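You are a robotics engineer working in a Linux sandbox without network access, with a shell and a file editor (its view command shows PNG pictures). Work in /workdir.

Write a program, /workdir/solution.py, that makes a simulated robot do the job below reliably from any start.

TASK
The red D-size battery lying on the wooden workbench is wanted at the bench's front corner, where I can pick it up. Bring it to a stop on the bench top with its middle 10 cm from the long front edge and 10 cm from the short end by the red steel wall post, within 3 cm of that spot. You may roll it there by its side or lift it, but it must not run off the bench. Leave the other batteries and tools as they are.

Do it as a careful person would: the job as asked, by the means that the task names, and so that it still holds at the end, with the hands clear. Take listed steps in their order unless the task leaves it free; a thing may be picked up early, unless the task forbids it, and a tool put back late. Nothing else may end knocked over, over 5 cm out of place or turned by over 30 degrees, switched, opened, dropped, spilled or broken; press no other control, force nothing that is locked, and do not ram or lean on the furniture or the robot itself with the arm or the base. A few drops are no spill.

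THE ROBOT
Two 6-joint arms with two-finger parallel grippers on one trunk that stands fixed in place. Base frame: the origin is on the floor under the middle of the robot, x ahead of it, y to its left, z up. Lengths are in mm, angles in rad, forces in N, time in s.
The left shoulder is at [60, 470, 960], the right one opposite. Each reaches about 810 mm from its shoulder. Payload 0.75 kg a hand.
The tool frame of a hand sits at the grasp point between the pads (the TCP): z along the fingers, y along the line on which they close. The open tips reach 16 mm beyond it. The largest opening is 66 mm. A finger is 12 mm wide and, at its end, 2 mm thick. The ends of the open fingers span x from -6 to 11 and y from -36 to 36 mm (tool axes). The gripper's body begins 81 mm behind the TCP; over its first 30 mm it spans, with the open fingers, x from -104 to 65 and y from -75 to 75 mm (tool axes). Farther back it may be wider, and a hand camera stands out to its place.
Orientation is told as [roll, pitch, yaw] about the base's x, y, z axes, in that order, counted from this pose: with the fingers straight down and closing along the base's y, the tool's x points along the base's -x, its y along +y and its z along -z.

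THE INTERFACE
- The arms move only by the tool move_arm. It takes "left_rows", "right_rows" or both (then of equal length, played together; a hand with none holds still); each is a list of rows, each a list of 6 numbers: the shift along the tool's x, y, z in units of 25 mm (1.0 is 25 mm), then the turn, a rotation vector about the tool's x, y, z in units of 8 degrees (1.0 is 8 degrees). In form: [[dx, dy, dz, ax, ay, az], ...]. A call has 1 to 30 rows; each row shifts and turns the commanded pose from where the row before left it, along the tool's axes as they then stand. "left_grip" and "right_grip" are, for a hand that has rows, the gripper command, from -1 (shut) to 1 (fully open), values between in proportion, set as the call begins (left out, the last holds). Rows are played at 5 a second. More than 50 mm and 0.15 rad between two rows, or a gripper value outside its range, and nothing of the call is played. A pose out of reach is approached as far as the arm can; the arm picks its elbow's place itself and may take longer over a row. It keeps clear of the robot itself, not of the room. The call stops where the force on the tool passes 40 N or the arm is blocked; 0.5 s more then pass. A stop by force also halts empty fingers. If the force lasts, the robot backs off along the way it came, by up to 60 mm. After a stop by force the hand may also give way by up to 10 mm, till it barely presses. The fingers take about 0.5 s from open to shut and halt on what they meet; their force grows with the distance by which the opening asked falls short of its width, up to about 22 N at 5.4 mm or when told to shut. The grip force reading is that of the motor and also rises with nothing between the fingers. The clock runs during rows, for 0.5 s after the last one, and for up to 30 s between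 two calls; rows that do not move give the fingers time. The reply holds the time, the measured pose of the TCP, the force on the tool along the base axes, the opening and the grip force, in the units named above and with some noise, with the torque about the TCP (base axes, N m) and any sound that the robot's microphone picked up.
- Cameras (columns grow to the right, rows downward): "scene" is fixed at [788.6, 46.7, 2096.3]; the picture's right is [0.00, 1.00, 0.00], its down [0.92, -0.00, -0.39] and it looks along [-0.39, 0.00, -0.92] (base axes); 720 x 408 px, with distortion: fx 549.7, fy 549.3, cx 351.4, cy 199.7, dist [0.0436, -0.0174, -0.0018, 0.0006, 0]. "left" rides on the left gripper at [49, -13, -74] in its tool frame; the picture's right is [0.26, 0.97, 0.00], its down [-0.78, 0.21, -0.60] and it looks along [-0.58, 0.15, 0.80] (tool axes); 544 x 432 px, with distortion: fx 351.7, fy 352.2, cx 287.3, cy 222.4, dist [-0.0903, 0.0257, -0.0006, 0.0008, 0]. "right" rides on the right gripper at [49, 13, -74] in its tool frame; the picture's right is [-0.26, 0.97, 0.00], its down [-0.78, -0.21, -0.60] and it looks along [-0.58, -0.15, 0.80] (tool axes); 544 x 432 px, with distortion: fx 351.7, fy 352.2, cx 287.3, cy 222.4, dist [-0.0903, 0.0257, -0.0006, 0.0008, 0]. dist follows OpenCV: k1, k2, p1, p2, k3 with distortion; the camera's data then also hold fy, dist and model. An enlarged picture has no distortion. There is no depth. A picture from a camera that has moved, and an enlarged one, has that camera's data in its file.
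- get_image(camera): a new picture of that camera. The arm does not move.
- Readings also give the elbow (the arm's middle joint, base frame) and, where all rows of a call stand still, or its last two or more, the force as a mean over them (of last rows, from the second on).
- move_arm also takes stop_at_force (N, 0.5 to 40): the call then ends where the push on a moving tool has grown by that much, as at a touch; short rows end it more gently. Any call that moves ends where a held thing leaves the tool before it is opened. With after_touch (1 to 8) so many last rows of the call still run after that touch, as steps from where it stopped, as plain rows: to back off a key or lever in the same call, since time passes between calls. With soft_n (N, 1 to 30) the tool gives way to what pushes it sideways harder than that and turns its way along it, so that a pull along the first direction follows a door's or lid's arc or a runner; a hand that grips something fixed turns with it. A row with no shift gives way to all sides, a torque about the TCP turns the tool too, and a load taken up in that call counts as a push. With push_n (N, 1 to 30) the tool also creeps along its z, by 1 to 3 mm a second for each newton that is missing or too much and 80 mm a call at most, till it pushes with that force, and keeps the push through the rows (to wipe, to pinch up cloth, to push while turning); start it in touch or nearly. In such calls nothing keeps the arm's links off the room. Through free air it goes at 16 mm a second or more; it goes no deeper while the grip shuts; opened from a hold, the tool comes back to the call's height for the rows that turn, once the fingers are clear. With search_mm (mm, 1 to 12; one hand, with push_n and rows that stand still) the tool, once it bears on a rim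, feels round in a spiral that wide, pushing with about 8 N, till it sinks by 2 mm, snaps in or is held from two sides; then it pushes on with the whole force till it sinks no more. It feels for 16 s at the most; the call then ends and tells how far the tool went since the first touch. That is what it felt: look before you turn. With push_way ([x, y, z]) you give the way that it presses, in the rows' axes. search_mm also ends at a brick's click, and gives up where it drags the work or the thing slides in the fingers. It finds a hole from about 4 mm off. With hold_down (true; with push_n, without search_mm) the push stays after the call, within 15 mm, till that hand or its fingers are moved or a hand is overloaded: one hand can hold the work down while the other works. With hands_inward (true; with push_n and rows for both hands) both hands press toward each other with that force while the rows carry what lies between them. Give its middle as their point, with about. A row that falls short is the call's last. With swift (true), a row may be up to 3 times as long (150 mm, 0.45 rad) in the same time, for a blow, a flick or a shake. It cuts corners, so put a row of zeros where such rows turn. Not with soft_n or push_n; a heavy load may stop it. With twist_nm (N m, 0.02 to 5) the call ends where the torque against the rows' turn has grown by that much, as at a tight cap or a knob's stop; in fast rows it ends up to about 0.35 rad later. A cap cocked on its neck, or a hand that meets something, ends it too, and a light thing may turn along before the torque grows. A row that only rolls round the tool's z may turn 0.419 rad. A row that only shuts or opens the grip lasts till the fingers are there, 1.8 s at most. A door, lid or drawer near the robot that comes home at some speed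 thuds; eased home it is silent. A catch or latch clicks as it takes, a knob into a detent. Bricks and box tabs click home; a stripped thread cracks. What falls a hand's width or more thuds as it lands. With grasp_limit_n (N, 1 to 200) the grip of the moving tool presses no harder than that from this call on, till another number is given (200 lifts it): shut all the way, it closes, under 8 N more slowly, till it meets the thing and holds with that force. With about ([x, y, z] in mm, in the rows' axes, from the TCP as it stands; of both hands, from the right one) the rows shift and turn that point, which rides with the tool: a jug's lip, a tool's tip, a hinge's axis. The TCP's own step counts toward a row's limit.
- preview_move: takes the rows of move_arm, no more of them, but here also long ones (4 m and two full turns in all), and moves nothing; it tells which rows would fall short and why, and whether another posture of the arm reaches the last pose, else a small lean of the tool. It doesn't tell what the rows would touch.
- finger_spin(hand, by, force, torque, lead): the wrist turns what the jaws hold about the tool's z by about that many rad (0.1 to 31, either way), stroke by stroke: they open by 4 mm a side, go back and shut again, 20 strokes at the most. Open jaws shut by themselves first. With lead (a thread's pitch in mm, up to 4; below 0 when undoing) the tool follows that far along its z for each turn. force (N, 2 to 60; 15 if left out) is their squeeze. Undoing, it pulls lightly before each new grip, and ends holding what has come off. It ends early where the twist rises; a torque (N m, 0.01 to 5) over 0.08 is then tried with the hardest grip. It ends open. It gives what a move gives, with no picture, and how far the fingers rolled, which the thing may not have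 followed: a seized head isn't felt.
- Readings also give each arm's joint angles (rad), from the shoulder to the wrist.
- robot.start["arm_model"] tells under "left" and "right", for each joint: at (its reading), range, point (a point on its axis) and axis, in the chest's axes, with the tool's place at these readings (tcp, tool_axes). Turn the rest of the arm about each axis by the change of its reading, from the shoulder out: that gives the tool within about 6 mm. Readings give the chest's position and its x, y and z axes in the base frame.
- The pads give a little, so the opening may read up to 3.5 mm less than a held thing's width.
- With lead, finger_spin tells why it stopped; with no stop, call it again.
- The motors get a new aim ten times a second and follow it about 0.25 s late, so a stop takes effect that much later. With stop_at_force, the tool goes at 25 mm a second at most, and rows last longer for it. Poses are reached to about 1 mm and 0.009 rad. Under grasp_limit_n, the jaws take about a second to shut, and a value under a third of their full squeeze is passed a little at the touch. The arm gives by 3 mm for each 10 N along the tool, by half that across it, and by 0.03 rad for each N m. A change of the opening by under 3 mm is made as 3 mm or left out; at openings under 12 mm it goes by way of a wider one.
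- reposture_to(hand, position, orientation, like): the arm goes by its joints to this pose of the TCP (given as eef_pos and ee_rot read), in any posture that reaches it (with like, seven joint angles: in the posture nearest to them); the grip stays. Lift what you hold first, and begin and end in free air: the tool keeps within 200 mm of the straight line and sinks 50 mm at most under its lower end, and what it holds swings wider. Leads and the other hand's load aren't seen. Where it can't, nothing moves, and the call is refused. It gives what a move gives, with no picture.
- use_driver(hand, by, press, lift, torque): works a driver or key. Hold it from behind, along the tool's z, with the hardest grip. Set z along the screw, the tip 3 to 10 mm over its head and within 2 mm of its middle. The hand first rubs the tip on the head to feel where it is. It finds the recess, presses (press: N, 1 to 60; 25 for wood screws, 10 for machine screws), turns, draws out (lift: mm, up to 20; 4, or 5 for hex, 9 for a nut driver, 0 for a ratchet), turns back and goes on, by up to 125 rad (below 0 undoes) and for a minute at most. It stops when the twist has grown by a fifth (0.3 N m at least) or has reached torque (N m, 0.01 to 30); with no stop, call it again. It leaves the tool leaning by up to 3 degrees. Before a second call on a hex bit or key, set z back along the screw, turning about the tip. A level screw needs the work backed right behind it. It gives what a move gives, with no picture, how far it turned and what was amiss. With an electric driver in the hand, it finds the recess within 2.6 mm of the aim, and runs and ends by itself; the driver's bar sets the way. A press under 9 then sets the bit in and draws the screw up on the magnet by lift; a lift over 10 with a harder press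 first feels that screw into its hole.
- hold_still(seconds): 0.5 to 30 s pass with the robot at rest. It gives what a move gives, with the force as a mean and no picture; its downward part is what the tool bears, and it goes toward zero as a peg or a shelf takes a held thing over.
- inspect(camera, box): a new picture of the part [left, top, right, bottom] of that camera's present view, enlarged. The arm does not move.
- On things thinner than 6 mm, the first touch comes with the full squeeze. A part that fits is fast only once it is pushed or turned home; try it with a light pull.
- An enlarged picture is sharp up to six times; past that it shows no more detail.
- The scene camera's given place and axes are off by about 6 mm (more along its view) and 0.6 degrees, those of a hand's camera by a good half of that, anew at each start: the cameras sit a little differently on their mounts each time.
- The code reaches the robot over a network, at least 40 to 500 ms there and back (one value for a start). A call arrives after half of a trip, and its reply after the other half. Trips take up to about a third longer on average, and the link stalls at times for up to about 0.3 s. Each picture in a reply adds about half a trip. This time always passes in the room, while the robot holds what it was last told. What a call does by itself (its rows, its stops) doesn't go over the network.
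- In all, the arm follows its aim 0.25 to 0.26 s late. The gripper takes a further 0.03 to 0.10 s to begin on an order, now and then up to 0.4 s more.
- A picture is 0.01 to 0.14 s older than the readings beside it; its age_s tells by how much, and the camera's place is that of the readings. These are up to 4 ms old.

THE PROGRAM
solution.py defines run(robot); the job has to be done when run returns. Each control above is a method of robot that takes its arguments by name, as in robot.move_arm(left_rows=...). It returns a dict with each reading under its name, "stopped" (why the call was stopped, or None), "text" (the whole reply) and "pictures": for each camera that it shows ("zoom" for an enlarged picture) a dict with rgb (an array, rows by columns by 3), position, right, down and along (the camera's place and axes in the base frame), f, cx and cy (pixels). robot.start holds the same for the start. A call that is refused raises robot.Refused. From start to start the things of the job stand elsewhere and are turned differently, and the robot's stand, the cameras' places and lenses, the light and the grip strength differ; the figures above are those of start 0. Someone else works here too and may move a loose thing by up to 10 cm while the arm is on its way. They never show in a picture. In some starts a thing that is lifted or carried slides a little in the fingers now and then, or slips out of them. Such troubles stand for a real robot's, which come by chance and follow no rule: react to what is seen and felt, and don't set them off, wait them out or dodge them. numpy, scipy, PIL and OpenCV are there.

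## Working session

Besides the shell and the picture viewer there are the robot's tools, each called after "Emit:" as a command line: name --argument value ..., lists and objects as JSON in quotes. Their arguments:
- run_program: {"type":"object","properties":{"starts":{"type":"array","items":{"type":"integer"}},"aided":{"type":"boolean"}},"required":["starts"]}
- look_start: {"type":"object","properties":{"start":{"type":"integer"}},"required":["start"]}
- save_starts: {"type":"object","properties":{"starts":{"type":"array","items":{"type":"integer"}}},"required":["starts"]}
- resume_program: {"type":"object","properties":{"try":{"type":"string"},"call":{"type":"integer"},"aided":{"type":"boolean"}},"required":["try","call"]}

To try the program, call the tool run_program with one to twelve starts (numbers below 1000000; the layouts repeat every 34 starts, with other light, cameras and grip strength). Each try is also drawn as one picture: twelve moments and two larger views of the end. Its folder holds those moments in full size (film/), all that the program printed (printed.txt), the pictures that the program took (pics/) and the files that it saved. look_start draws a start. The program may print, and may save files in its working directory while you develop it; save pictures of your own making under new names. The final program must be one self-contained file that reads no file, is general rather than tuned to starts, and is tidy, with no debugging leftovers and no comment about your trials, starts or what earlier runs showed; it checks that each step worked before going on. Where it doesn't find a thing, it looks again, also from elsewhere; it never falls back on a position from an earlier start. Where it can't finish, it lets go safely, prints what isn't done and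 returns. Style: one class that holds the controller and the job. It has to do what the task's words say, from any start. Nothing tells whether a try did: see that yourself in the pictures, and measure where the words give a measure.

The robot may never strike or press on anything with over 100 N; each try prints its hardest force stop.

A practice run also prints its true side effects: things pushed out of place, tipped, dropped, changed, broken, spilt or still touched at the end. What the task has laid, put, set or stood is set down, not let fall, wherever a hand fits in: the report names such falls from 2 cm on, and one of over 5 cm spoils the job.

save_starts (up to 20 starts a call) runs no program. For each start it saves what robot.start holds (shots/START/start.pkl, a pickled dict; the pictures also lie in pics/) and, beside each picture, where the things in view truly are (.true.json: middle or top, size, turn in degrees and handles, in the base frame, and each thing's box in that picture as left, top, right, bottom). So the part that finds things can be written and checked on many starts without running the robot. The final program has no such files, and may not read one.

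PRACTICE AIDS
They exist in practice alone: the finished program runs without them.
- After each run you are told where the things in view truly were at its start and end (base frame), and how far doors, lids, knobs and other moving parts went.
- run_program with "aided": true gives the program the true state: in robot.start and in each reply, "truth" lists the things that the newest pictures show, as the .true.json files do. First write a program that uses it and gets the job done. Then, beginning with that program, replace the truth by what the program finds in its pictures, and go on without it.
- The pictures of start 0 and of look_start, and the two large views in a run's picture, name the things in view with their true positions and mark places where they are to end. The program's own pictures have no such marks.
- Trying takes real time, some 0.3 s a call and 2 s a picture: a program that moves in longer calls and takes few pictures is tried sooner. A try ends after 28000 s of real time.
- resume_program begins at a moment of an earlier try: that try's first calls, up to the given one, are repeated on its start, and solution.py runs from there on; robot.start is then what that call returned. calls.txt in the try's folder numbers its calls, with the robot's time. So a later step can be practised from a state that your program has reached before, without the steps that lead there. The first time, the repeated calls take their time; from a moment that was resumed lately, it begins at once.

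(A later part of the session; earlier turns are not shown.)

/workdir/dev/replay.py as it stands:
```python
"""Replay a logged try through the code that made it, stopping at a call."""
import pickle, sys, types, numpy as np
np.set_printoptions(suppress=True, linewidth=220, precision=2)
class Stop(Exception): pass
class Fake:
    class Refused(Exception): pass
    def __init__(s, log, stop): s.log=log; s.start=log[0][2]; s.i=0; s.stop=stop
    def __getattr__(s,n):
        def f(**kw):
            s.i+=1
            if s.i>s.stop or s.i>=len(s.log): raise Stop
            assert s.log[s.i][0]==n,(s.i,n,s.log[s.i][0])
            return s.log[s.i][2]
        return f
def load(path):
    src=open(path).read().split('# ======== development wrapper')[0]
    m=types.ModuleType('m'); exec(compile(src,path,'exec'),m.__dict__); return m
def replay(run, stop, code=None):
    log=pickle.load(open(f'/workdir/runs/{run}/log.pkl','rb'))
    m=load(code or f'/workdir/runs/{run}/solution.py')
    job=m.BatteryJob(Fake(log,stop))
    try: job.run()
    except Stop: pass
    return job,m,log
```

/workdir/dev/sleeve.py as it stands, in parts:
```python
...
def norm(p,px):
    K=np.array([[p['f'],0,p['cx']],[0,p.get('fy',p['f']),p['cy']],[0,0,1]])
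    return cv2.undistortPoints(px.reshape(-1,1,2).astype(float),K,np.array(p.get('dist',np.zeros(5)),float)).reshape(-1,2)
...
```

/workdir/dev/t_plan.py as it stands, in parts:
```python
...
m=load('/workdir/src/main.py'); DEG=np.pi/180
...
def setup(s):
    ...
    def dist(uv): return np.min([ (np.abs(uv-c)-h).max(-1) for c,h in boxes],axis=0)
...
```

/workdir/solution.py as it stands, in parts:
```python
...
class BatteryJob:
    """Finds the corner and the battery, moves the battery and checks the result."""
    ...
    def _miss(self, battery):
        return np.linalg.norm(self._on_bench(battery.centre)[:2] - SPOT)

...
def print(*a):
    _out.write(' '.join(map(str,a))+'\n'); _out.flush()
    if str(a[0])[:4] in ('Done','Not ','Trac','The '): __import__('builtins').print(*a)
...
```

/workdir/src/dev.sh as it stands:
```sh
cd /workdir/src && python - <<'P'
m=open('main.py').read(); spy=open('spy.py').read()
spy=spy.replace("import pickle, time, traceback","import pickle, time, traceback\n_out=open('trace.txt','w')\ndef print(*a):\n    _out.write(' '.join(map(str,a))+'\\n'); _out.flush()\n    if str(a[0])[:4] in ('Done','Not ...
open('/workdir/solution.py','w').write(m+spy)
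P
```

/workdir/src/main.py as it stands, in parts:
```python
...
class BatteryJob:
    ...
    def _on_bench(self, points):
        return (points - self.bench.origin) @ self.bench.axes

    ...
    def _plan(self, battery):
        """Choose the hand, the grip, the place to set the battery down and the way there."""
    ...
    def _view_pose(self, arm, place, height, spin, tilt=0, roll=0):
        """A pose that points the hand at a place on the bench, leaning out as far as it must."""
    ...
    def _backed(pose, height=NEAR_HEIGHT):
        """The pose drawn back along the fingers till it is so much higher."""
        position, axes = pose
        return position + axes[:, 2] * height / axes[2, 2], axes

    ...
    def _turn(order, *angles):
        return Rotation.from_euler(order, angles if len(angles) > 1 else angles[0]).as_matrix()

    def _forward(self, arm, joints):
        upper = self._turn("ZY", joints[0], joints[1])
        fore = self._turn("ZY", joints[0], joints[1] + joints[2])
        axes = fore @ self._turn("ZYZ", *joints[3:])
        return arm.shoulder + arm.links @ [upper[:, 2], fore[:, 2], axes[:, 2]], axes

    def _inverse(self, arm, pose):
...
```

```bash
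cd /workdir/dev; cat > t_post4.py <<'P'
import t_plan as T, numpy as np, sys, multiprocessing as mp
from replay import load
from types import SimpleNamespace as Record
from itertools import product
T.m=load(sys.argv[1])
def clear(J,pose):
    # slimmer, more lifelike hand: body, the arm of the mount, wrist
    c=np.array([[np.cos(a),np.sin(a)] for a in np.arange(0,6.28,.5)])
    H=np.r_[list(product((-104,-70),(-30,30),(-81,-130))),list(product((-35,40),(-75,75),(-81,-110))),list(product((68,),(-30,30),(-70,))),np.c_[c*38,np.full(len(c),-200)]]
    l=J._on_bench(pose[0]+H@pose[1].T)
    return np.max([-235-l[:,0],l[:,0]+72,510-l[:,1]],axis=0).min()
def swing(J,arm,a,b):
    qa,qb=J._inverse(arm,a),J._inverse(arm,b)
    return min(clear(J,J._forward(arm,qa+s*(qb-qa))) for s in np.linspace(0,1,15))
def trial(arg):
    s,k=arg; J,b,y,dist,room=T.setup(s); rng=np.random.default_rng(s*100+k); b0=b.copy()
    if k:
        for _ in range(999):
            a=rng.uniform(0,2*np.pi); p=b+rng.uniform(40,100)*np.array([np.cos(a),np.sin(a),0]); y2=y+rng.uniform(-.6,.6)
            ends=np.array([J._on_bench(p+e*np.array([np.cos(y2),np.sin(y2),0]))[:2] for e in (-20,0,20)])
            if ends.min()>25 and dist(ends).min()>22 and np.linalg.norm(ends[1]-100)>40: b,y=p,y2; break
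    try: P=J._plan(Record(centre=b,yaw=y))
    except RuntimeError: return s,k,J._on_bench(b)[:2].round(),'fail',0,0,0
    look=J._view_pose(P.arm,b,115,0); near=J._backed(P.grip)
    t=J._turn('Z',J._inverse(P.arm,look)[0]); tuck=(P.arm.shoulder+t@[210,0,230],t@T.m.FINGERS_DOWN)
    return s,k,J._on_bench(b)[:2].round(),P.arm.name,round(min(clear(J,near),clear(J,P.grip))),round(swing(J,P.arm,look,near)),round(swing(J,P.arm,tuck,look))
if __name__=='__main__':
    with mp.Pool() as p: R=p.map(trial,[(s,k) for s in (0,1,3,21,26,33,23,12,9,25) for k in range(25)])
    print('undisplaced',[(r[0],r[3][0])+r[4:] for r in R if r[1]==0])
    print('n',len(R),'fail',sum(r[3]=='fail' for r in R))
    for r in R:
        if r[3]!='fail' and min(r[4:])<8: print(r)
P
for v in main_v5 main; do echo == $v; OMP_NUM_THREADS=1 python t_post4.py ../src/$v.py; done
```

```text
== main_v5
undisplaced [(0, 'l', 14, 14, 90), (1, 'l', 58, 58, 143), (3, 'l', 63, 63, 115), (21, 'r', 161, 211, 236), (26, 'l', 131, 93, 93), (33, 'l', 49, 49, 132), (23, 'l', 189, 184, 142), (12, 'l', 196, 194, 147), (9, 'l', 196, 193, 134), (25, 'l', 149, 149, 171)]
n 250 fail 1
(0, 2, array([ 51., 395.]), 'left', -10, -10, 57)
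(0, 3, array([ 81., 407.]), 'left', 5, 5, 57)
(0, 4, array([ 43., 427.]), 'left', -5, -5, 35)
(0, 11, array([ 66., 425.]), 'left', -11, -11, 43)
(0, 12, array([ 47., 412.]), 'left', 4, 4, 44)
(21, 1, array([ 80., 407.]), 'left', -17, -17, 47)
(21, 2, array([ 68., 381.]), 'left', -11, -11, 65)
(21, 9, array([ 41., 381.]), 'left', -31, -31, 63)
(21, 13, array([ 57., 386.]), 'left', -23, -23, 61)
(21, 14, array([ 48., 388.]), 'left', -21, -21, 57)
(21, 15, array([ 71., 383.]), 'left', -16, -16, 65)
(21, 16, array([ 76., 393.]), 'left', -19, -19, 58)
(21, 17, array([ 74., 408.]), 'left', -13, -13, 46)
== main
undisplaced [(0, 'l', 47, 47, 90), (1, 'l', 58, 58, 143), (3, 'l', 63, 63, 115), (21, 'r', 161, 211, 236), (26, 'l', 131, 93, 93), (33, 'l', 49, 49, 132), (23, 'l', 189, 184, 142), (12, 'l', 196, 194, 147), (9, 'l', 196, 193, 134), (25, 'l', 149, 149, 171)]
n 250 fail 1
(21, 16, array([ 76., 393.]), 'left', 5, 5, 58)
```

```bash
cd /workdir/dev; OMP_NUM_THREADS=1 python t_plan.py 10 0 | cut -c1-200 | tail -12; cd ..; sh src/dev.sh; cat >> solution.py <<'P'

_lk=BatteryJob._look
def _blind(self,arm,view=None):
    r=_lk(self,arm,view)
    if view is None and r is not None and self._miss(r)>15: print('blinded'); return None
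    return r
BatteryJob._look=_blind
P
```

```text
 0.1 uv [130. 310.] d [652, 754] | l c70 t38 r0 sk0 g44 el 44,59 clr 2 lift 18
 0.8 uv [146. 307.] d [668, 751] | l c170 t45 r0 sk18 g54 el 29,60 clr -6 lift 18
n 340 bad 0 transfers [  0 340] elbow<30,35,40 [np.int64(10), np.int64(20), np.int64(65)]
```

Emit:
run_program --starts '[136,163]' --aided true

```text
start 136: the program ran to its end; ended at 261 s after 96 calls; force stops 0; side effects: none; picture: runs/032_start136/film.png
truly, at the start (base frame, mm): d-size battery middle [568.0, 152.0, 946.0], turned -88.0 degrees; battery tester minus contact middle [642.0, 102.0, 957.0], slid to -0.0 (shut 0.0, open 8.0); battery tester middle [684.0, 91.0, 948.0], turned -45.0 degrees
truly, at the end (base frame, mm): d-size battery middle [408.0, -49.0, 946.0], turned -53.0 degrees; main bench top top [1167.0, -389.0, 930.0], turned -135.0 degrees
truly, parts that move: battery tester minus contact slides from 0 (shut) to 8 (open) mm: -0 at the start, -0 to -0 on the way, -0 at the end; battery tester test button slides from 0 (shut) to 4 (open) mm: -0 at the start, -0 to -0 on the way, -0 at the end; left nail slides from 0 (shut) to 26 (open) mm: 0 at the start, 0 to 0 on the way, 0 at the end; middle nail slides from 0 (shut) to 26 (open) mm: 0 at the start, 0 to 0 on the way, 0 at the end
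Done: the battery rests 1 mm from the spot; the hands are clear.

start 163: the program ran to its end; ended at 157 s after 71 calls; force stops 0; side effects: none; picture: runs/032_start163/film.png
truly, at the start (base frame, mm): d-size battery middle [420.0, 23.0, 946.0], turned 75.0 degrees; battery tester minus contact middle [599.0, 60.0, 957.0], slid to -0.0 (shut 0.0, open 8.0); battery tester middle [642.0, 48.0, 948.0], turned -45.0 degrees; battery tester test button middle [700.0, 33.0, 967.0], slid to -0.0 (shut 0.0, open 4.0)
truly, at the end (base frame, mm): d-size battery middle [405.0, -52.0, 946.0], turned 75.0 degrees
truly, parts that move: battery tester minus contact slides from 0 (shut) to 8 (open) mm: -0 at the start, -0 to -0 on the way, -0 at the end; battery tester test button slides from 0 (shut) to 4 (open) mm: -0 at the start, -0 to -0 on the way, -0 at the end; left nail slides from 0 (shut) to 26 (open) mm: 0 at the start, 0 to 0 on the way, 0 at the end
Done: the battery rests 1 mm from the spot; the hands are clear.
```

```bash
cd /workdir; grep -c blinded runs/032_start*/trace.txt; cp src/main.py solution.py; python -m py_compile solution.py; md5sum solution.py; grep -nE "truth|open\(|pickle" solution.py; diff src/main_v4.py solution.py | grep '^>' | cut -c1-120 | head -70
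```

```text
runs/032_start136/trace.txt:2
runs/032_start163/trace.txt:3
1ed32e0967ad4cebe71a43b908000062  solution.py
> from collections import Counter
> STEADY = 3.0                    # two sightings of a battery at rest differ by less
>         self.attempts = Counter()       # by hand and lean; a grip that keeps failing gives way to another
>         approaches = 0
>         for _ in range(16):
>             drift = np.inf if before is None else np.linalg.norm(place - before.centre)
>                 if drift < STEADY:
>                 ready = drift < STEADY and self._is_near(arm, self._backed(plan.grip))
>                 if not ready:
>                     approaches += 1
>                 # Where no second look from above the grip succeeds, two looks from elsewhere will do.
>                 if ready or (approaches > 3 and drift < 2 * STEADY):
>                     place, approaches = self._transfer(plan, battery), 0
>         self.attempts[plan.kind] += 1
>         """Red patches on the bench; a higher redness parts the sleeve from the duller post behind it."""
>         for least in RED * np.array([1.0, 1.7, 2.3]):
>             joined = cv2.morphologyEx((redness > least).astype(np.uint8), cv2.MORPH_CLOSE, np.ones((5, 5)))
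>             _, labels, stats, middles = cv2.connectedComponentsWithStats(joined)
>             for label in 1 + np.flatnonzero(stats[1:, cv2.CC_STAT_AREA] > 40):
>                 peak = np.percentile(redness[labels == label], 90)
>                 patch = ndimage.binary_dilation(labels == label, iterations=2)
>                 blob = self._blob(view, patch & (redness > 0.33 * peak), middles[label])
>                 if blob is not None and peak > 1.25 * least:
>                     blobs.append(blob)
>                     redness[patch] = 0
>     def _blob(self, view, patch, middle):
>         """A patch with its lettering filled in, if it lies on the bench and has the sleeve's size."""
>         centre = self._on_level(view, middle, self.bench.origin[2] + RADIUS)
>         scale = (centre - view.eye) @ view.axes[2] / view.f
>         distance = min(np.linalg.norm(centre - arm.shoulder) for arm in self.arms)
>         if scale < 0.05 or distance > SEARCH_RANGE or self._on_bench(centre)[:2].min() < -20:
>             return None
>         lettering = cv2.getStructuringElement(cv2.MORPH_ELLIPSE, (2 * int(3 / scale) + 1,) * 2)
>         mask = ndimage.binary_fill_holes(cv2.morphologyEx(patch.astype(np.uint8), cv2.MORPH_CLOSE, lettering))
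>         if not 250 < mask.sum() * scale ** 2 < 2600:
>             return None
>         return Record(centre=centre, mask=mask.astype(np.uint8), scale=scale)
> 
>             plan.kind = (arm.name, pitch)
>             plan.cost += (cost + 0.25 * pitch + (0 if arm.calibrated else 12)
>                           + 12 * max(0, self.attempts[plan.kind] - 1))
>         """Points on the fingers, the front of the gripper's body, the camera and the wrist, in tool axes."""
>         wrist = product((-35, 0, 35), (-35, 0, 35), (-170, -230))
>         return np.r_[self._finger(gap, -1), self._finger(gap, 1), list(body), list(camera), list(wrist)]
```

Emit:
run_program --starts '[204,205,206,207,208,209,210,211,212,213,214,215]'

```text
start 204: the program ran to its end; ended at 214 s after 87 calls; force stops 0; side effects: none; picture: runs/033_start204/film.png
truly, at the start (base frame, mm): d-size battery middle [568.0, 152.0, 946.0], turned -88.0 degrees; battery tester minus contact middle [642.0, 102.0, 957.0], slid to -0.0 (shut 0.0, open 8.0); battery tester middle [684.0, 91.0, 948.0], turned -45.0 degrees
truly, at the end (base frame, mm): d-size battery middle [406.0, -51.0, 946.0], turned -88.0 degrees; main bench top top [1167.0, -389.0, 930.0], turned -135.0 degrees
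truly, parts that move: battery tester minus contact slides from 0 (shut) to 8 (open) mm: -0 at the start, -0 to -0 on the way, -0 at the end; battery tester test button slides from 0 (shut) to 4 (open) mm: -0 at the start, -0 to -0 on the way, -0 at the end; left nail slides from 0 (shut) to 26 (open) mm: 0 at the start, 0 to 0 on the way, 0 at the end; middle nail slides from 0 (shut) to 26 (open) mm: 0 at the start, 0 to 0 on the way, 0 at the end
Done: the battery rests 2 mm from the spot; the hands are clear.

start 205: the program ran to its end; ended at 230 s after 95 calls; force stops 0; side effects: none; picture: runs/033_start205/film.png
truly, at the start (base frame, mm): d-size battery middle [493.0, 69.0, 946.0], turned 73.0 degrees; battery tester minus contact middle [529.0, -10.0, 957.0], slid to -0.0 (shut 0.0, open 8.0); battery tester middle [572.0, -22.0, 948.0], turned -45.0 degrees; d-size battery middle [626.0, 173.0, 950.0], turned -45.0 degrees; battery tester test button middle [630.0, -37.0, 967.0], slid to -0.0 (shut 0.0, open 4.0); d-size battery middle [665.0, 212.0, 950.0], turned -45.0 degrees
truly, at the end (base frame, mm): d-size battery middle [371.0, -86.0, 946.0], turned 125.0 degrees; main bench top top [1131.0, -424.0, 930.0], turned -135.0 degrees
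truly, parts that move: battery tester minus contact slides from 0 (shut) to 8 (open) mm: -0 at the start, -0 to -0 on the way, -0 at the end; battery tester test button slides from 0 (shut) to 4 (open) mm: -0 at the start, -0 to -0 on the way, -0 at the end; left nail slides from 0 (shut) to 26 (open) mm: 0 at the start, 0 to 0 on the way, 0 at the end; middle nail slides from 0 (shut) to 26 (open) mm: 0 at the start, 0 to 0 on the way, 0 at the end
Done: the battery rests 2 mm from the spot; the hands are clear.

start 206: the program ran to its end; ended at 157 s after 71 calls; force stops 0; side effects: none; picture: runs/033_start206/film.png
truly, at the start (base frame, mm): d-size battery middle [409.0, 265.0, 946.0], turned 63.0 degrees; battery tester minus contact middle [431.0, 353.0, 957.0], slid to -0.0 (shut 0.0, open 8.0); battery tester middle [470.0, 375.0, 948.0], turned 0.0 degrees; d-size battery middle [370.0, 551.0, 950.0], turned 0.0 degrees; battery tester test button middle [522.0, 405.0, 967.0], slid to -0.0 (shut 0.0, open 4.0); d-size battery middle [370.0, 606.0, 950.0], turned 0.0 degrees; battery tray middle [408.0, 583.0, 937.0], turned -90.0 degrees; left nail middle [660.0, 520.0, 1001.0], slid to 0.0 (shut 0.0, open 26.0); flat battery tub middle [410.0, 740.0, 955.0], turned -90.0 degrees
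truly, at the end (base frame, mm): d-size battery middle [370.0, 202.0, 946.0], turned -34.0 degrees; battery tester minus contact middle [431.0, 353.0, 957.0], slid to -0.0 (shut 0.0, open 8.0); battery tester middle [470.0, 375.0, 948.0], turned 0.0 degrees; battery tester test button middle [522.0, 405.0, 967.0], slid to -0.0 (shut 0.0, open 4.0); battery tray middle [408.0, 583.0, 937.0], turned -90.0 degrees; d-size battery middle [445.0, 606.0, 950.0], turned 0.0 degrees
truly, parts that move: battery tester minus contact slides from 0 (shut) to 8 (open) mm: -0 at the start, -0 to -0 on the way, -0 at the end; battery tester test button slides from 0 (shut) to 4 (open) mm: -0 at the start, -0 to -0 on the way, -0 at the end; left nail slides from 0 (shut) to 26 (open) mm: 0 at the start, 0 to 0 on the way, 0 at the end; middle nail slides from 0 (shut) to 26 (open) mm: 0 at the start, 0 to 0 on the way, 0 at the end
Done: the battery rests 3 mm from the spot; the hands are clear.

start 207: the program ran to its end; ended at 196 s after 82 calls; force stops 0; side effects: none; picture: runs/033_start207/film.png
truly, at the start (base frame, mm): d-size battery middle [501.0, 105.0, 946.0], turned 91.0 degrees; battery tester minus contact middle [545.0, 6.0, 957.0], slid to -0.0 (shut 0.0, open 8.0); d-size battery middle [642.0, 189.0, 950.0], turned -45.0 degrees; battery tester middle [588.0, -6.0, 948.0], turned -45.0 degrees; d-size battery middle [681.0, 228.0, 950.0], turned -45.0 degrees; battery tester test button middle [646.0, -21.0, 967.0], slid to -0.0 (shut 0.0, open 4.0); battery tray middle [692.0, 185.0, 937.0], turned -135.0 degrees
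truly, at the end (base frame, mm): d-size battery middle [375.0, -88.0, 946.0], turned 121.0 degrees
truly, parts that move: battery tester minus contact slides from 0 (shut) to 8 (open) mm: -0 at the start, -0 to -0 on the way, -0 at the end; battery tester test button slides from 0 (shut) to 4 (open) mm: -0 at the start, -0 to -0 on the way, -0 at the end; left nail slides from 0 (shut) to 26 (open) mm: 0 at the start, 0 to 0 on the way, 0 at the end; middle nail slides from 0 (shut) to 26 (open) mm: 0 at the start, 0 to 0 on the way, 0 at the end
Done: the battery rests 3 mm from the spot; the hands are clear.

start 208: the program ran to its end; ended at 142 s after 76 calls; force stops 0; side effects: none; picture: runs/033_start208/film.png
truly, at the start (base frame, mm): d-size battery middle [413.0, 272.0, 946.0], turned -23.0 degrees; battery tester minus contact middle [481.0, 346.0, 957.0], slid to -0.0 (shut 0.0, open 8.0); d-size battery middle [420.0, 544.0, 950.0], turned 0.0 degrees; battery tester middle [520.0, 368.0, 948.0], turned 0.0 degrees; d-size battery middle [420.0, 599.0, 950.0], turned 0.0 degrees; battery tester test button middle [572.0, 398.0, 967.0], slid to -0.0 (shut 0.0, open 4.0); battery tray middle [458.0, 576.0, 937.0], turned -90.0 degrees; d-size battery middle [495.0, 599.0, 950.0], turned 0.0 degrees; flat battery tub middle [460.0, 733.0, 955.0], turned -90.0 degrees
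truly, at the end (base frame, mm): d-size battery middle [420.0, 203.0, 946.0], turned -24.0 degrees; battery tester minus contact middle [481.0, 346.0, 957.0], slid to -0.0 (shut 0.0, open 8.0); d-size battery middle [420.0, 544.0, 950.0], turned 0.0 degrees; battery tester middle [520.0, 368.0, 948.0], turned 0.0 degrees; d-size battery middle [420.0, 599.0, 950.0], turned 0.0 degrees; battery tester test button middle [572.0, 398.0, 967.0], slid to -0.0 (shut 0.0, open 4.0); battery tray middle [458.0, 576.0, 937.0], turned -90.0 degrees; d-size battery middle [495.0, 599.0, 950.0], turned 0.0 degrees
truly, parts that move: battery tester minus contact slides from 0 (shut) to 8 (open) mm: -0 at the start, -0 to -0 on the way, -0 at the end; battery tester test button slides from 0 (shut) to 4 (open) mm: -0 at the start, -0 to -0 on the way, -0 at the end; left nail slides from 0 (shut) to 26 (open) mm: 0 at the start, 0 to 0 on the way, 0 at the end
Done: the battery rests 1 mm from the spot; the hands are clear.

start 209: the program ran to its end; ended at 141 s after 60 calls; force stops 0; side effects: none; picture: runs/033_start209/film.png
truly, at the start (base frame, mm): d-size battery middle [478.0, -56.0, 946.0], turned -130.0 degrees; battery tester minus contact middle [600.0, -10.0, 957.0], slid to -0.0 (shut 0.0, open 8.0); battery tester middle [643.0, -22.0, 948.0], turned -45.0 degrees
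truly, at the end (base frame, mm): d-size battery middle [408.0, -119.0, 947.0], turned -130.0 degrees; main bench top top [1167.0, -460.0, 930.0], turned -135.0 degrees
truly, parts that move: battery tester minus contact slides from 0 (shut) to 8 (open) mm: -0 at the start, -0 to -0 on the way, -0 at the end; battery tester test button slides from 0 (shut) to 4 (open) mm: -0 at the start, -0 to -0 on the way, -0 at the end; left nail slides from 0 (shut) to 26 (open) mm: 0 at the start, 0 to 0 on the way, 0 at the end; middle nail slides from 0 (shut) to 26 (open) mm: 0 at the start, 0 to 0 on the way, 0 at the end
Done: the battery rests 2 mm from the spot; the hands are clear.

start 210: the program ran to its end; ended at 221 s after 94 calls; force stops 0; side effects: none; picture: runs/033_start210/film.png
truly, at the start (base frame, mm): d-size battery middle [427.0, 24.0, 946.0], turned 154.0 degrees; battery tester minus contact middle [541.0, 2.0, 957.0], slid to -0.0 (shut 0.0, open 8.0); battery tester middle [584.0, -10.0, 948.0], turned -45.0 degrees; battery tester test button middle [642.0, -25.0, 967.0], slid to -0.0 (shut 0.0, open 4.0); d-size battery middle [638.0, 185.0, 950.0], turned -45.0 degrees; d-size battery middle [677.0, 224.0, 950.0], turned -45.0 degrees
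truly, at the end (base frame, mm): d-size battery middle [373.0, -84.0, 946.0], turned -167.0 degrees
truly, parts that move: battery tester minus contact slides from 0 (shut) to 8 (open) mm: -0 at the start, -0 to -0 on the way, -0 at the end; battery tester test button slides from 0 (shut) to 4 (open) mm: -0 at the start, -0 to -0 on the way, -0 at the end; left nail slides from 0 (shut) to 26 (open) mm: 0 at the start, 0 to 0 on the way, 0 at the end; middle nail slides from 0 (shut) to 26 (open) mm: 0 at the start, 0 to 0 on the way, 0 at the end
Done: the battery rests 3 mm from the spot; the hands are clear.

start 211: the program ran to its end; ended at 135 s after 61 calls; force stops 0; side effects: none; picture: runs/033_start211/film.png
truly, at the start (base frame, mm): d-size battery middle [470.0, -21.0, 946.0], turned 91.0 degrees; battery tester minus contact middle [554.0, 15.0, 957.0], slid to -0.0 (shut 0.0, open 8.0); battery tester middle [597.0, 3.0, 948.0], turned -45.0 degrees; battery tester test button middle [655.0, -13.0, 967.0], slid to -0.0 (shut 0.0, open 4.0); d-size battery middle [651.0, 197.0, 950.0], turned -45.0 degrees
truly, at the end (base frame, mm): d-size battery middle [408.0, -49.0, 946.0], turned 93.0 degrees
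truly, parts that move: battery tester minus contact slides from 0 (shut) to 8 (open) mm: -0 at the start, -0 to -0 on the way, -0 at the end; battery tester test button slides from 0 (shut) to 4 (open) mm: -0 at the start, -0 to -0 on the way, -0 at the end; left nail slides from 0 (shut) to 26 (open) mm: 0 at the start, 0 to 0 on the way, 0 at the end; middle nail slides from 0 (shut) to 26 (open) mm: 0 at the start, 0 to 0 on the way, 0 at the end; right nail slides from 0 (shut) to 26 (open) mm: 0 at the start, 0 to 0 on the way, 0 at the end
Done: the battery rests 2 mm from the spot; the hands are clear.

start 212: the program ran to its end; ended at 150 s after 67 calls; force stops 0; side effects: none; picture: runs/033_start212/film.png
truly, at the start (base frame, mm): d-size battery middle [491.0, -42.0, 946.0], turned 79.0 degrees; battery tester minus contact middle [599.0, -11.0, 957.0], slid to -0.0 (shut 0.0, open 8.0); battery tester middle [642.0, -23.0, 948.0], turned -45.0 degrees; battery tester test button middle [700.0, -38.0, 967.0], slid to -0.0 (shut 0.0, open 4.0)
truly, at the end (base frame, mm): d-size battery middle [406.0, -121.0, 946.0], turned 84.0 degrees; main bench top top [1167.0, -460.0, 930.0], turned -135.0 degrees
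truly, parts that move: battery tester minus contact slides from 0 (shut) to 8 (open) mm: -0 at the start, -0 to -0 on the way, -0 at the end; battery tester test button slides from 0 (shut) to 4 (open) mm: -0 at the start, -0 to -0 on the way, -0 at the end; left nail slides from 0 (shut) to 26 (open) mm: 0 at the start, 0 to 0 on the way, 0 at the end; middle nail slides from 0 (shut) to 26 (open) mm: 0 at the start, 0 to 0 on the way, 0 at the end
Done: the battery rests 1 mm from the spot; the hands are clear.

start 213: the program ran to its end; ended at 124 s after 62 calls; force stops 0; side effects: none; picture: runs/033_start213/film.png
truly, at the start (base frame, mm): d-size battery middle [345.0, 308.0, 946.0], turned -144.0 degrees; battery tester minus contact middle [432.0, 448.0, 957.0], slid to -0.0 (shut 0.0, open 8.0); battery tester middle [471.0, 470.0, 948.0], turned 0.0 degrees; battery tester test button middle [523.0, 500.0, 967.0], slid to -0.0 (shut 0.0, open 4.0); d-size battery middle [371.0, 646.0, 950.0], turned 0.0 degrees; left nail middle [610.0, 520.0, 1001.0], slid to 0.0 (shut 0.0, open 26.0)
truly, at the end (base frame, mm): d-size battery middle [321.0, 207.0, 946.0], turned -144.0 degrees; battery tester minus contact middle [432.0, 448.0, 957.0], slid to -0.0 (shut 0.0, open 8.0); battery tester middle [471.0, 470.0, 948.0], turned 0.0 degrees; battery tester test button middle [523.0, 500.0, 967.0], slid to -0.0 (shut 0.0, open 4.0)
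truly, parts that move: battery tester minus contact slides from 0 (shut) to 8 (open) mm: -0 at the start, -0 to -0 on the way, -0 at the end; battery tester test button slides from 0 (shut) to 4 (open) mm: -0 at the start, -0 to -0 on the way, -0 at the end; left nail slides from 0 (shut) to 26 (open) mm: 0 at the start, 0 to 0 on the way, 0 at the end; middle nail slides from 0 (shut) to 26 (open) mm: 0 at the start, 0 to 0 on the way, 0 at the end
Done: the battery rests 4 mm from the spot; the hands are clear.

start 214: the program ran to its end; ended at 211 s after 95 calls; force stops 0; side effects: none; picture: runs/033_start214/film.png
truly, at the start (base frame, mm): d-size battery middle [438.0, 34.0, 946.0], turned -56.0 degrees; battery tester minus contact middle [519.0, -20.0, 957.0], slid to -0.0 (shut 0.0, open 8.0); battery tester middle [562.0, -32.0, 948.0], turned -45.0 degrees; d-size battery middle [616.0, 163.0, 950.0], turned -45.0 degrees; battery tester test button middle [620.0, -47.0, 967.0], slid to -0.0 (shut 0.0, open 4.0); d-size battery middle [655.0, 202.0, 950.0], turned -45.0 degrees; battery tray middle [665.0, 159.0, 937.0], turned -135.0 degrees
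truly, at the end (base frame, mm): d-size battery middle [372.0, -87.0, 946.0], turned -55.0 degrees
truly, parts that move: battery tester minus contact slides from 0 (shut) to 8 (open) mm: -0 at the start, -0 to -0 on the way, -0 at the end; battery tester test button slides from 0 (shut) to 4 (open) mm: -0 at the start, -0 to -0 on the way, -0 at the end; left nail slides from 0 (shut) to 26 (open) mm: 0 at the start, 0 to 0 on the way, 0 at the end; middle nail slides from 0 (shut) to 26 (open) mm: 0 at the start, 0 to 0 on the way, 0 at the end
Done: the battery rests 1 mm from the spot; the hands are clear.

start 215: the program ran to its end; ended at 192 s after 80 calls; force stops 0; side effects: none; picture: runs/033_start215/film.png
truly, at the start (base frame, mm): d-size battery middle [542.0, -9.0, 946.0], turned -55.0 degrees; battery tester minus contact middle [622.0, 12.0, 957.0], slid to -0.0 (shut 0.0, open 8.0); battery tester middle [665.0, 0.0, 948.0], turned -45.0 degrees
truly, at the end (base frame, mm): d-size battery middle [440.0, -84.0, 946.0], turned -55.0 degrees
truly, parts that move: battery tester minus contact slides from 0 (shut) to 8 (open) mm: -0 at the start, -0 to -0 on the way, -0 at the end; battery tester test button slides from 0 (shut) to 4 (open) mm: -0 at the start, -0 to -0 on the way, -0 at the end; left nail slides from 0 (shut) to 26 (open) mm: 0 at the start, 0 to 0 on the way, 0 at the end; middle nail slides from 0 (shut) to 26 (open) mm: 0 at the start, 0 to 0 on the way, 0 at the end
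Done: the battery rests 3 mm from the spot; the hands are clear.
```

```bash
cd /workdir && md5sum solution.py src/main.py && wc -l solution.py && ls && python3 -c "
import pickle
g=pickle.load(open('dev/goals.pkl','rb'))
for s in range(216,238): print(s, s%34, [round(float(v)) for v in g[s%34]])
"
```

```text
1ed32e0967ad4cebe71a43b908000062  solution.py
1ed32e0967ad4cebe71a43b908000062  src/main.py
933 solution.py
__pycache__
dev
pics
runs
shots
solution.py
src
start0
216 12 [370, 200]
217 13 [403, -120]
218 14 [403, -120]
219 15 [438, -156]
220 16 [403, -120]
221 17 [474, -120]
222 18 [403, -50]
223 19 [403, -120]
224 20 [368, -85]
225 21 [403, -120]
226 22 [403, -120]
227 23 [370, 200]
228 24 [368, -85]
229 25 [403, -50]
230 26 [403, -120]
231 27 [403, -49]
232 28 [403, -120]
233 29 [438, -156]
234 30 [368, -85]
235 31 [370, 200]
236 32 [370, 200]
237 33 [368, -85]
```

Emit:
run_program --starts '[216,217,218,219,220,221,222,223,224,225,226]'

```text
start 216: the program ran to its end; ended at 119 s after 58 calls; force stops 0; side effects: none; picture: runs/034_start216/film.png
truly, at the start (base frame, mm): d-size battery middle [349.0, 333.0, 946.0], turned -39.0 degrees; battery tester minus contact middle [431.0, 356.0, 957.0], slid to -0.0 (shut 0.0, open 8.0); battery tester middle [470.0, 378.0, 948.0], turned 0.0 degrees; battery tester test button middle [522.0, 408.0, 967.0], slid to -0.0 (shut 0.0, open 4.0); d-size battery middle [370.0, 554.0, 950.0], turned 0.0 degrees; d-size battery middle [370.0, 609.0, 950.0], turned 0.0 degrees; battery tray middle [408.0, 586.0, 937.0], turned -90.0 degrees; d-size battery middle [445.0, 609.0, 950.0], turned 0.0 degrees
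truly, at the end (base frame, mm): d-size battery middle [371.0, 199.0, 946.0], turned -40.0 degrees; battery tester minus contact middle [431.0, 356.0, 957.0], slid to -0.0 (shut 0.0, open 8.0); battery tester middle [470.0, 378.0, 948.0], turned 0.0 degrees; d-size battery middle [370.0, 554.0, 950.0], turned 0.0 degrees; battery tester test button middle [522.0, 408.0, 967.0], slid to -0.0 (shut 0.0, open 4.0); battery tray middle [408.0, 586.0, 937.0], turned -90.0 degrees; d-size battery middle [445.0, 609.0, 950.0], turned 0.0 degrees
truly, parts that move: battery tester minus contact slides from 0 (shut) to 8 (open) mm: -0 at the start, -0 to -0 on the way, -0 at the end; battery tester test button slides from 0 (shut) to 4 (open) mm: -0 at the start, -0 to -0 on the way, -0 at the end; left nail slides from 0 (shut) to 26 (open) mm: 0 at the start, 0 to 0 on the way, 0 at the end; middle nail slides from 0 (shut) to 26 (open) mm: 0 at the start, 0 to 0 on the way, 0 at the end
Done: the battery rests 4 mm from the spot; the hands are clear.

start 217: the program ran to its end; ended at 144 s after 62 calls; force stops 0; side effects: none; picture: runs/034_start217/film.png
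truly, at the start (base frame, mm): d-size battery middle [534.0, -80.0, 946.0], turned 3.0 degrees; battery tester minus contact middle [639.0, -5.0, 957.0], slid to -0.0 (shut 0.0, open 8.0); battery tester middle [682.0, -17.0, 948.0], turned -45.0 degrees
truly, at the end (base frame, mm): d-size battery middle [409.0, -124.0, 946.0], turned 3.0 degrees
truly, parts that move: battery tester minus contact slides from 0 (shut) to 8 (open) mm: -0 at the start, -0 to -0 on the way, -0 at the end; battery tester test button slides from 0 (shut) to 4 (open) mm: -0 at the start, -0 to -0 on the way, -0 at the end; left nail slides from 0 (shut) to 26 (open) mm: 0 at the start, 0 to 0 on the way, 0 at the end; middle nail slides from 0 (shut) to 26 (open) mm: 0 at the start, 0 to 0 on the way, 0 at the end; right nail slides from 0 (shut) to 26 (open) mm: 0 at the start, 0 to 0 on the way, 0 at the end
Done: the battery rests 2 mm from the spot; the hands are clear.

start 218: the program ran to its end; ended at 232 s after 94 calls; force stops 0; side effects: none; picture: runs/034_start218/film.png
truly, at the start (base frame, mm): d-size battery middle [460.0, -51.0, 946.0], turned -49.0 degrees; battery tester minus contact middle [593.0, -17.0, 957.0], slid to -0.0 (shut 0.0, open 8.0); battery tester middle [636.0, -29.0, 948.0], turned -45.0 degrees; battery tester test button middle [694.0, -45.0, 967.0], slid to -0.0 (shut 0.0, open 4.0)
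truly, at the end (base frame, mm): d-size battery middle [408.0, -121.0, 946.0], turned -102.0 degrees
truly, parts that move: battery tester minus contact slides from 0 (shut) to 8 (open) mm: -0 at the start, -0 to -0 on the way, -0 at the end; battery tester test button slides from 0 (shut) to 4 (open) mm: -0 at the start, -0 to -0 on the way, -0 at the end; left nail slides from 0 (shut) to 26 (open) mm: 0 at the start, 0 to 0 on the way, 0 at the end; middle nail slides from 0 (shut) to 26 (open) mm: 0 at the start, 0 to 0 on the way, 0 at the end
Done: the battery rests 1 mm from the spot; the hands are clear.

start 219: the program ran to its end; ended at 156 s after 65 calls; force stops 0; side effects: none; picture: runs/034_start219/film.png
truly, at the start (base frame, mm): d-size battery middle [490.0, -75.0, 946.0], turned -70.0 degrees; battery tester minus contact middle [627.0, -54.0, 957.0], slid to -0.0 (shut 0.0, open 8.0); battery tester middle [670.0, -66.0, 948.0], turned -45.0 degrees
truly, at the end (base frame, mm): d-size battery middle [439.0, -157.0, 946.0], turned -70.0 degrees; main bench top top [1202.0, -495.0, 930.0], turned -135.0 degrees
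truly, parts that move: battery tester minus contact slides from 0 (shut) to 8 (open) mm: -0 at the start, -0 to -0 on the way, -0 at the end; battery tester test button slides from 0 (shut) to 4 (open) mm: -0 at the start, -0 to -0 on the way, -0 at the end; left nail slides from 0 (shut) to 26 (open) mm: 0 at the start, 0 to 0 on the way, 0 at the end; middle nail slides from 0 (shut) to 26 (open) mm: 0 at the start, 0 to 0 on the way, 0 at the end
Done: the battery rests 4 mm from the spot; the hands are clear.

start 220: the program ran to its end; ended at 211 s after 81 calls; force stops 0; side effects: none; picture: runs/034_start220/film.png
truly, at the start (base frame, mm): d-size battery middle [480.0, -67.0, 946.0], turned -32.0 degrees; battery tester minus contact middle [593.0, -17.0, 957.0], slid to -0.0 (shut 0.0, open 8.0); battery tester middle [636.0, -29.0, 948.0], turned -45.0 degrees; battery tester test button middle [694.0, -45.0, 967.0], slid to -0.0 (shut 0.0, open 4.0); d-size battery middle [690.0, 166.0, 950.0], turned -45.0 degrees
truly, at the end (base frame, mm): d-size battery middle [405.0, -122.0, 946.0], turned -47.0 degrees; main bench top top [1167.0, -460.0, 930.0], turned -135.0 degrees
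truly, parts that move: battery tester minus contact slides from 0 (shut) to 8 (open) mm: -0 at the start, -0 to -0 on the way, -0 at the end; battery tester test button slides from 0 (shut) to 4 (open) mm: -0 at the start, -0 to -0 on the way, -0 at the end; left nail slides from 0 (shut) to 26 (open) mm: 0 at the start, 0 to 0 on the way, 0 at the end; middle nail slides from 0 (shut) to 26 (open) mm: 0 at the start, 0 to 0 on the way, 0 at the end
Done: the battery rests 2 mm from the spot; the hands are clear.

start 221: the program ran to its end; ended at 128 s after 62 calls; force stops 0; side effects: none; picture: runs/034_start221/film.png
truly, at the start (base frame, mm): d-size battery middle [468.0, -28.0, 946.0], turned -158.0 degrees; battery tester minus contact middle [672.0, 32.0, 957.0], slid to -0.0 (shut 0.0, open 8.0)
truly, at the end (base frame, mm): d-size battery middle [476.0, -123.0, 946.0], turned -158.0 degrees
truly, parts that move: battery tester minus contact slides from 0 (shut) to 8 (open) mm: -0 at the start, -0 to -0 on the way, -0 at the end; battery tester test button slides from 0 (shut) to 4 (open) mm: -0 at the start, -0 to -0 on the way, -0 at the end; left nail slides from 0 (shut) to 26 (open) mm: 0 at the start, 0 to 0 on the way, 0 at the end
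Done: the battery rests 3 mm from the spot; the hands are clear.

start 222: the program ran to its end; ended at 145 s after 59 calls; force stops 0; side effects: none; picture: runs/034_start222/film.png
truly, at the start (base frame, mm): d-size battery middle [464.0, 4.0, 946.0], turned -92.0 degrees; battery tester minus contact middle [646.0, 58.0, 957.0], slid to -0.0 (shut 0.0, open 8.0)
truly, at the end (base frame, mm): d-size battery middle [403.0, -50.0, 946.0], turned -92.0 degrees
truly, parts that move: battery tester minus contact slides from 0 (shut) to 8 (open) mm: -0 at the start, -0 to -0 on the way, -0 at the end; battery tester test button slides from 0 (shut) to 4 (open) mm: -0 at the start, -0 to -0 on the way, -0 at the end; left nail slides from 0 (shut) to 26 (open) mm: 0 at the start, 0 to 0 on the way, 0 at the end; middle nail slides from 0 (shut) to 26 (open) mm: 0 at the start, 0 to 0 on the way, 0 at the end
Done: the battery rests 3 mm from the spot; the hands are clear.

start 223: the program ran to its end; ended at 129 s after 59 calls; force stops 0; side effects: none; picture: runs/034_start223/film.png
truly, at the start (base frame, mm): d-size battery middle [457.0, -45.0, 946.0], turned 44.0 degrees; main bench top top [1167.0, -460.0, 930.0], turned -135.0 degrees; battery tester minus contact middle [587.0, 47.0, 957.0], slid to -0.0 (shut 0.0, open 8.0)
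truly, at the end (base frame, mm): d-size battery middle [406.0, -119.0, 946.0], turned 43.0 degrees; main bench top top [1167.0, -460.0, 930.0], turned -135.0 degrees
truly, parts that move: battery tester minus contact slides from 0 (shut) to 8 (open) mm: -0 at the start, -0 to -0 on the way, -0 at the end; left nail slides from 0 (shut) to 26 (open) mm: 0 at the start, 0 to 0 on the way, 0 at the end; battery tester test button slides from 0 (shut) to 4 (open) mm: -0 at the start, -0 to -0 on the way, -0 at the end; middle nail slides from 0 (shut) to 26 (open) mm: 0 at the start, 0 to 0 on the way, 0 at the end
Done: the battery rests 2 mm from the spot; the hands are clear.

start 224: the program ran to its end; ended at 174 s after 93 calls; force stops 0; side effects: none; picture: runs/034_start224/film.png
truly, at the start (base frame, mm): d-size battery middle [525.0, -8.0, 946.0], turned 45.0 degrees; battery tester minus contact middle [611.0, 23.0, 957.0], slid to -0.0 (shut 0.0, open 8.0); battery tester middle [653.0, 11.0, 948.0], turned -45.0 degrees
truly, at the end (base frame, mm): d-size battery middle [373.0, -87.0, 946.0], turned 40.0 degrees
truly, parts that move: battery tester minus contact slides from 0 (shut) to 8 (open) mm: -0 at the start, -0 to -0 on the way, -0 at the end; battery tester test button slides from 0 (shut) to 4 (open) mm: -0 at the start, -0 to -0 on the way, -0 at the end; left nail slides from 0 (shut) to 26 (open) mm: 0 at the start, 0 to 0 on the way, 0 at the end; middle nail slides from 0 (shut) to 26 (open) mm: 0 at the start, 0 to 0 on the way, 0 at the end; right nail slides from 0 (shut) to 26 (open) mm: 0 at the start, 0 to 0 on the way, 0 at the end
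Done: the battery rests 0 mm from the spot; the hands are clear.

start 225: the program ran to its end; ended at 145 s after 64 calls; force stops 0; side effects: none; picture: runs/034_start225/film.png
truly, at the start (base frame, mm): d-size battery middle [548.0, 60.0, 946.0], turned 58.0 degrees; battery tester minus contact middle [598.0, -12.0, 957.0], slid to -0.0 (shut 0.0, open 8.0); battery tester middle [641.0, -24.0, 948.0], turned -45.0 degrees; battery tester test button middle [699.0, -40.0, 967.0], slid to -0.0 (shut 0.0, open 4.0)
truly, at the end (base frame, mm): d-size battery middle [410.0, -122.0, 946.0], turned 26.0 degrees
truly, parts that move: battery tester minus contact slides from 0 (shut) to 8 (open) mm: -0 at the start, -0 to -0 on the way, -0 at the end; battery tester test button slides from 0 (shut) to 4 (open) mm: -0 at the start, -0 to -0 on the way, -0 at the end; left nail slides from 0 (shut) to 26 (open) mm: 0 at the start, 0 to 0 on the way, 0 at the end; middle nail slides from 0 (shut) to 26 (open) mm: 0 at the start, 0 to 0 on the way, 0 at the end
Done: the battery rests 4 mm from the spot; the hands are clear.

start 226: the program ran to its end; ended at 197 s after 81 calls; force stops 0; side effects: none; picture: runs/034_start226/film.png
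truly, at the start (base frame, mm): d-size battery middle [495.0, 10.0, 946.0], turned -38.0 degrees; battery tester minus contact middle [603.0, 31.0, 957.0], slid to -0.0 (shut 0.0, open 8.0); battery tester middle [646.0, 19.0, 948.0], turned -45.0 degrees
truly, at the end (base frame, mm): d-size battery middle [405.0, -122.0, 946.0], turned -52.0 degrees
truly, parts that move: battery tester minus contact slides from 0 (shut) to 8 (open) mm: -0 at the start, -0 to -0 on the way, -0 at the end; battery tester test button slides from 0 (shut) to 4 (open) mm: -0 at the start, -0 to -0 on the way, -0 at the end; left nail slides from 0 (shut) to 26 (open) mm: 0 at the start, 0 to 0 on the way, 0 at the end; middle nail slides from 0 (shut) to 26 (open) mm: 0 at the start, 0 to 0 on the way, 0 at the end
Done: the battery rests 2 mm from the spot; the hands are clear.
```

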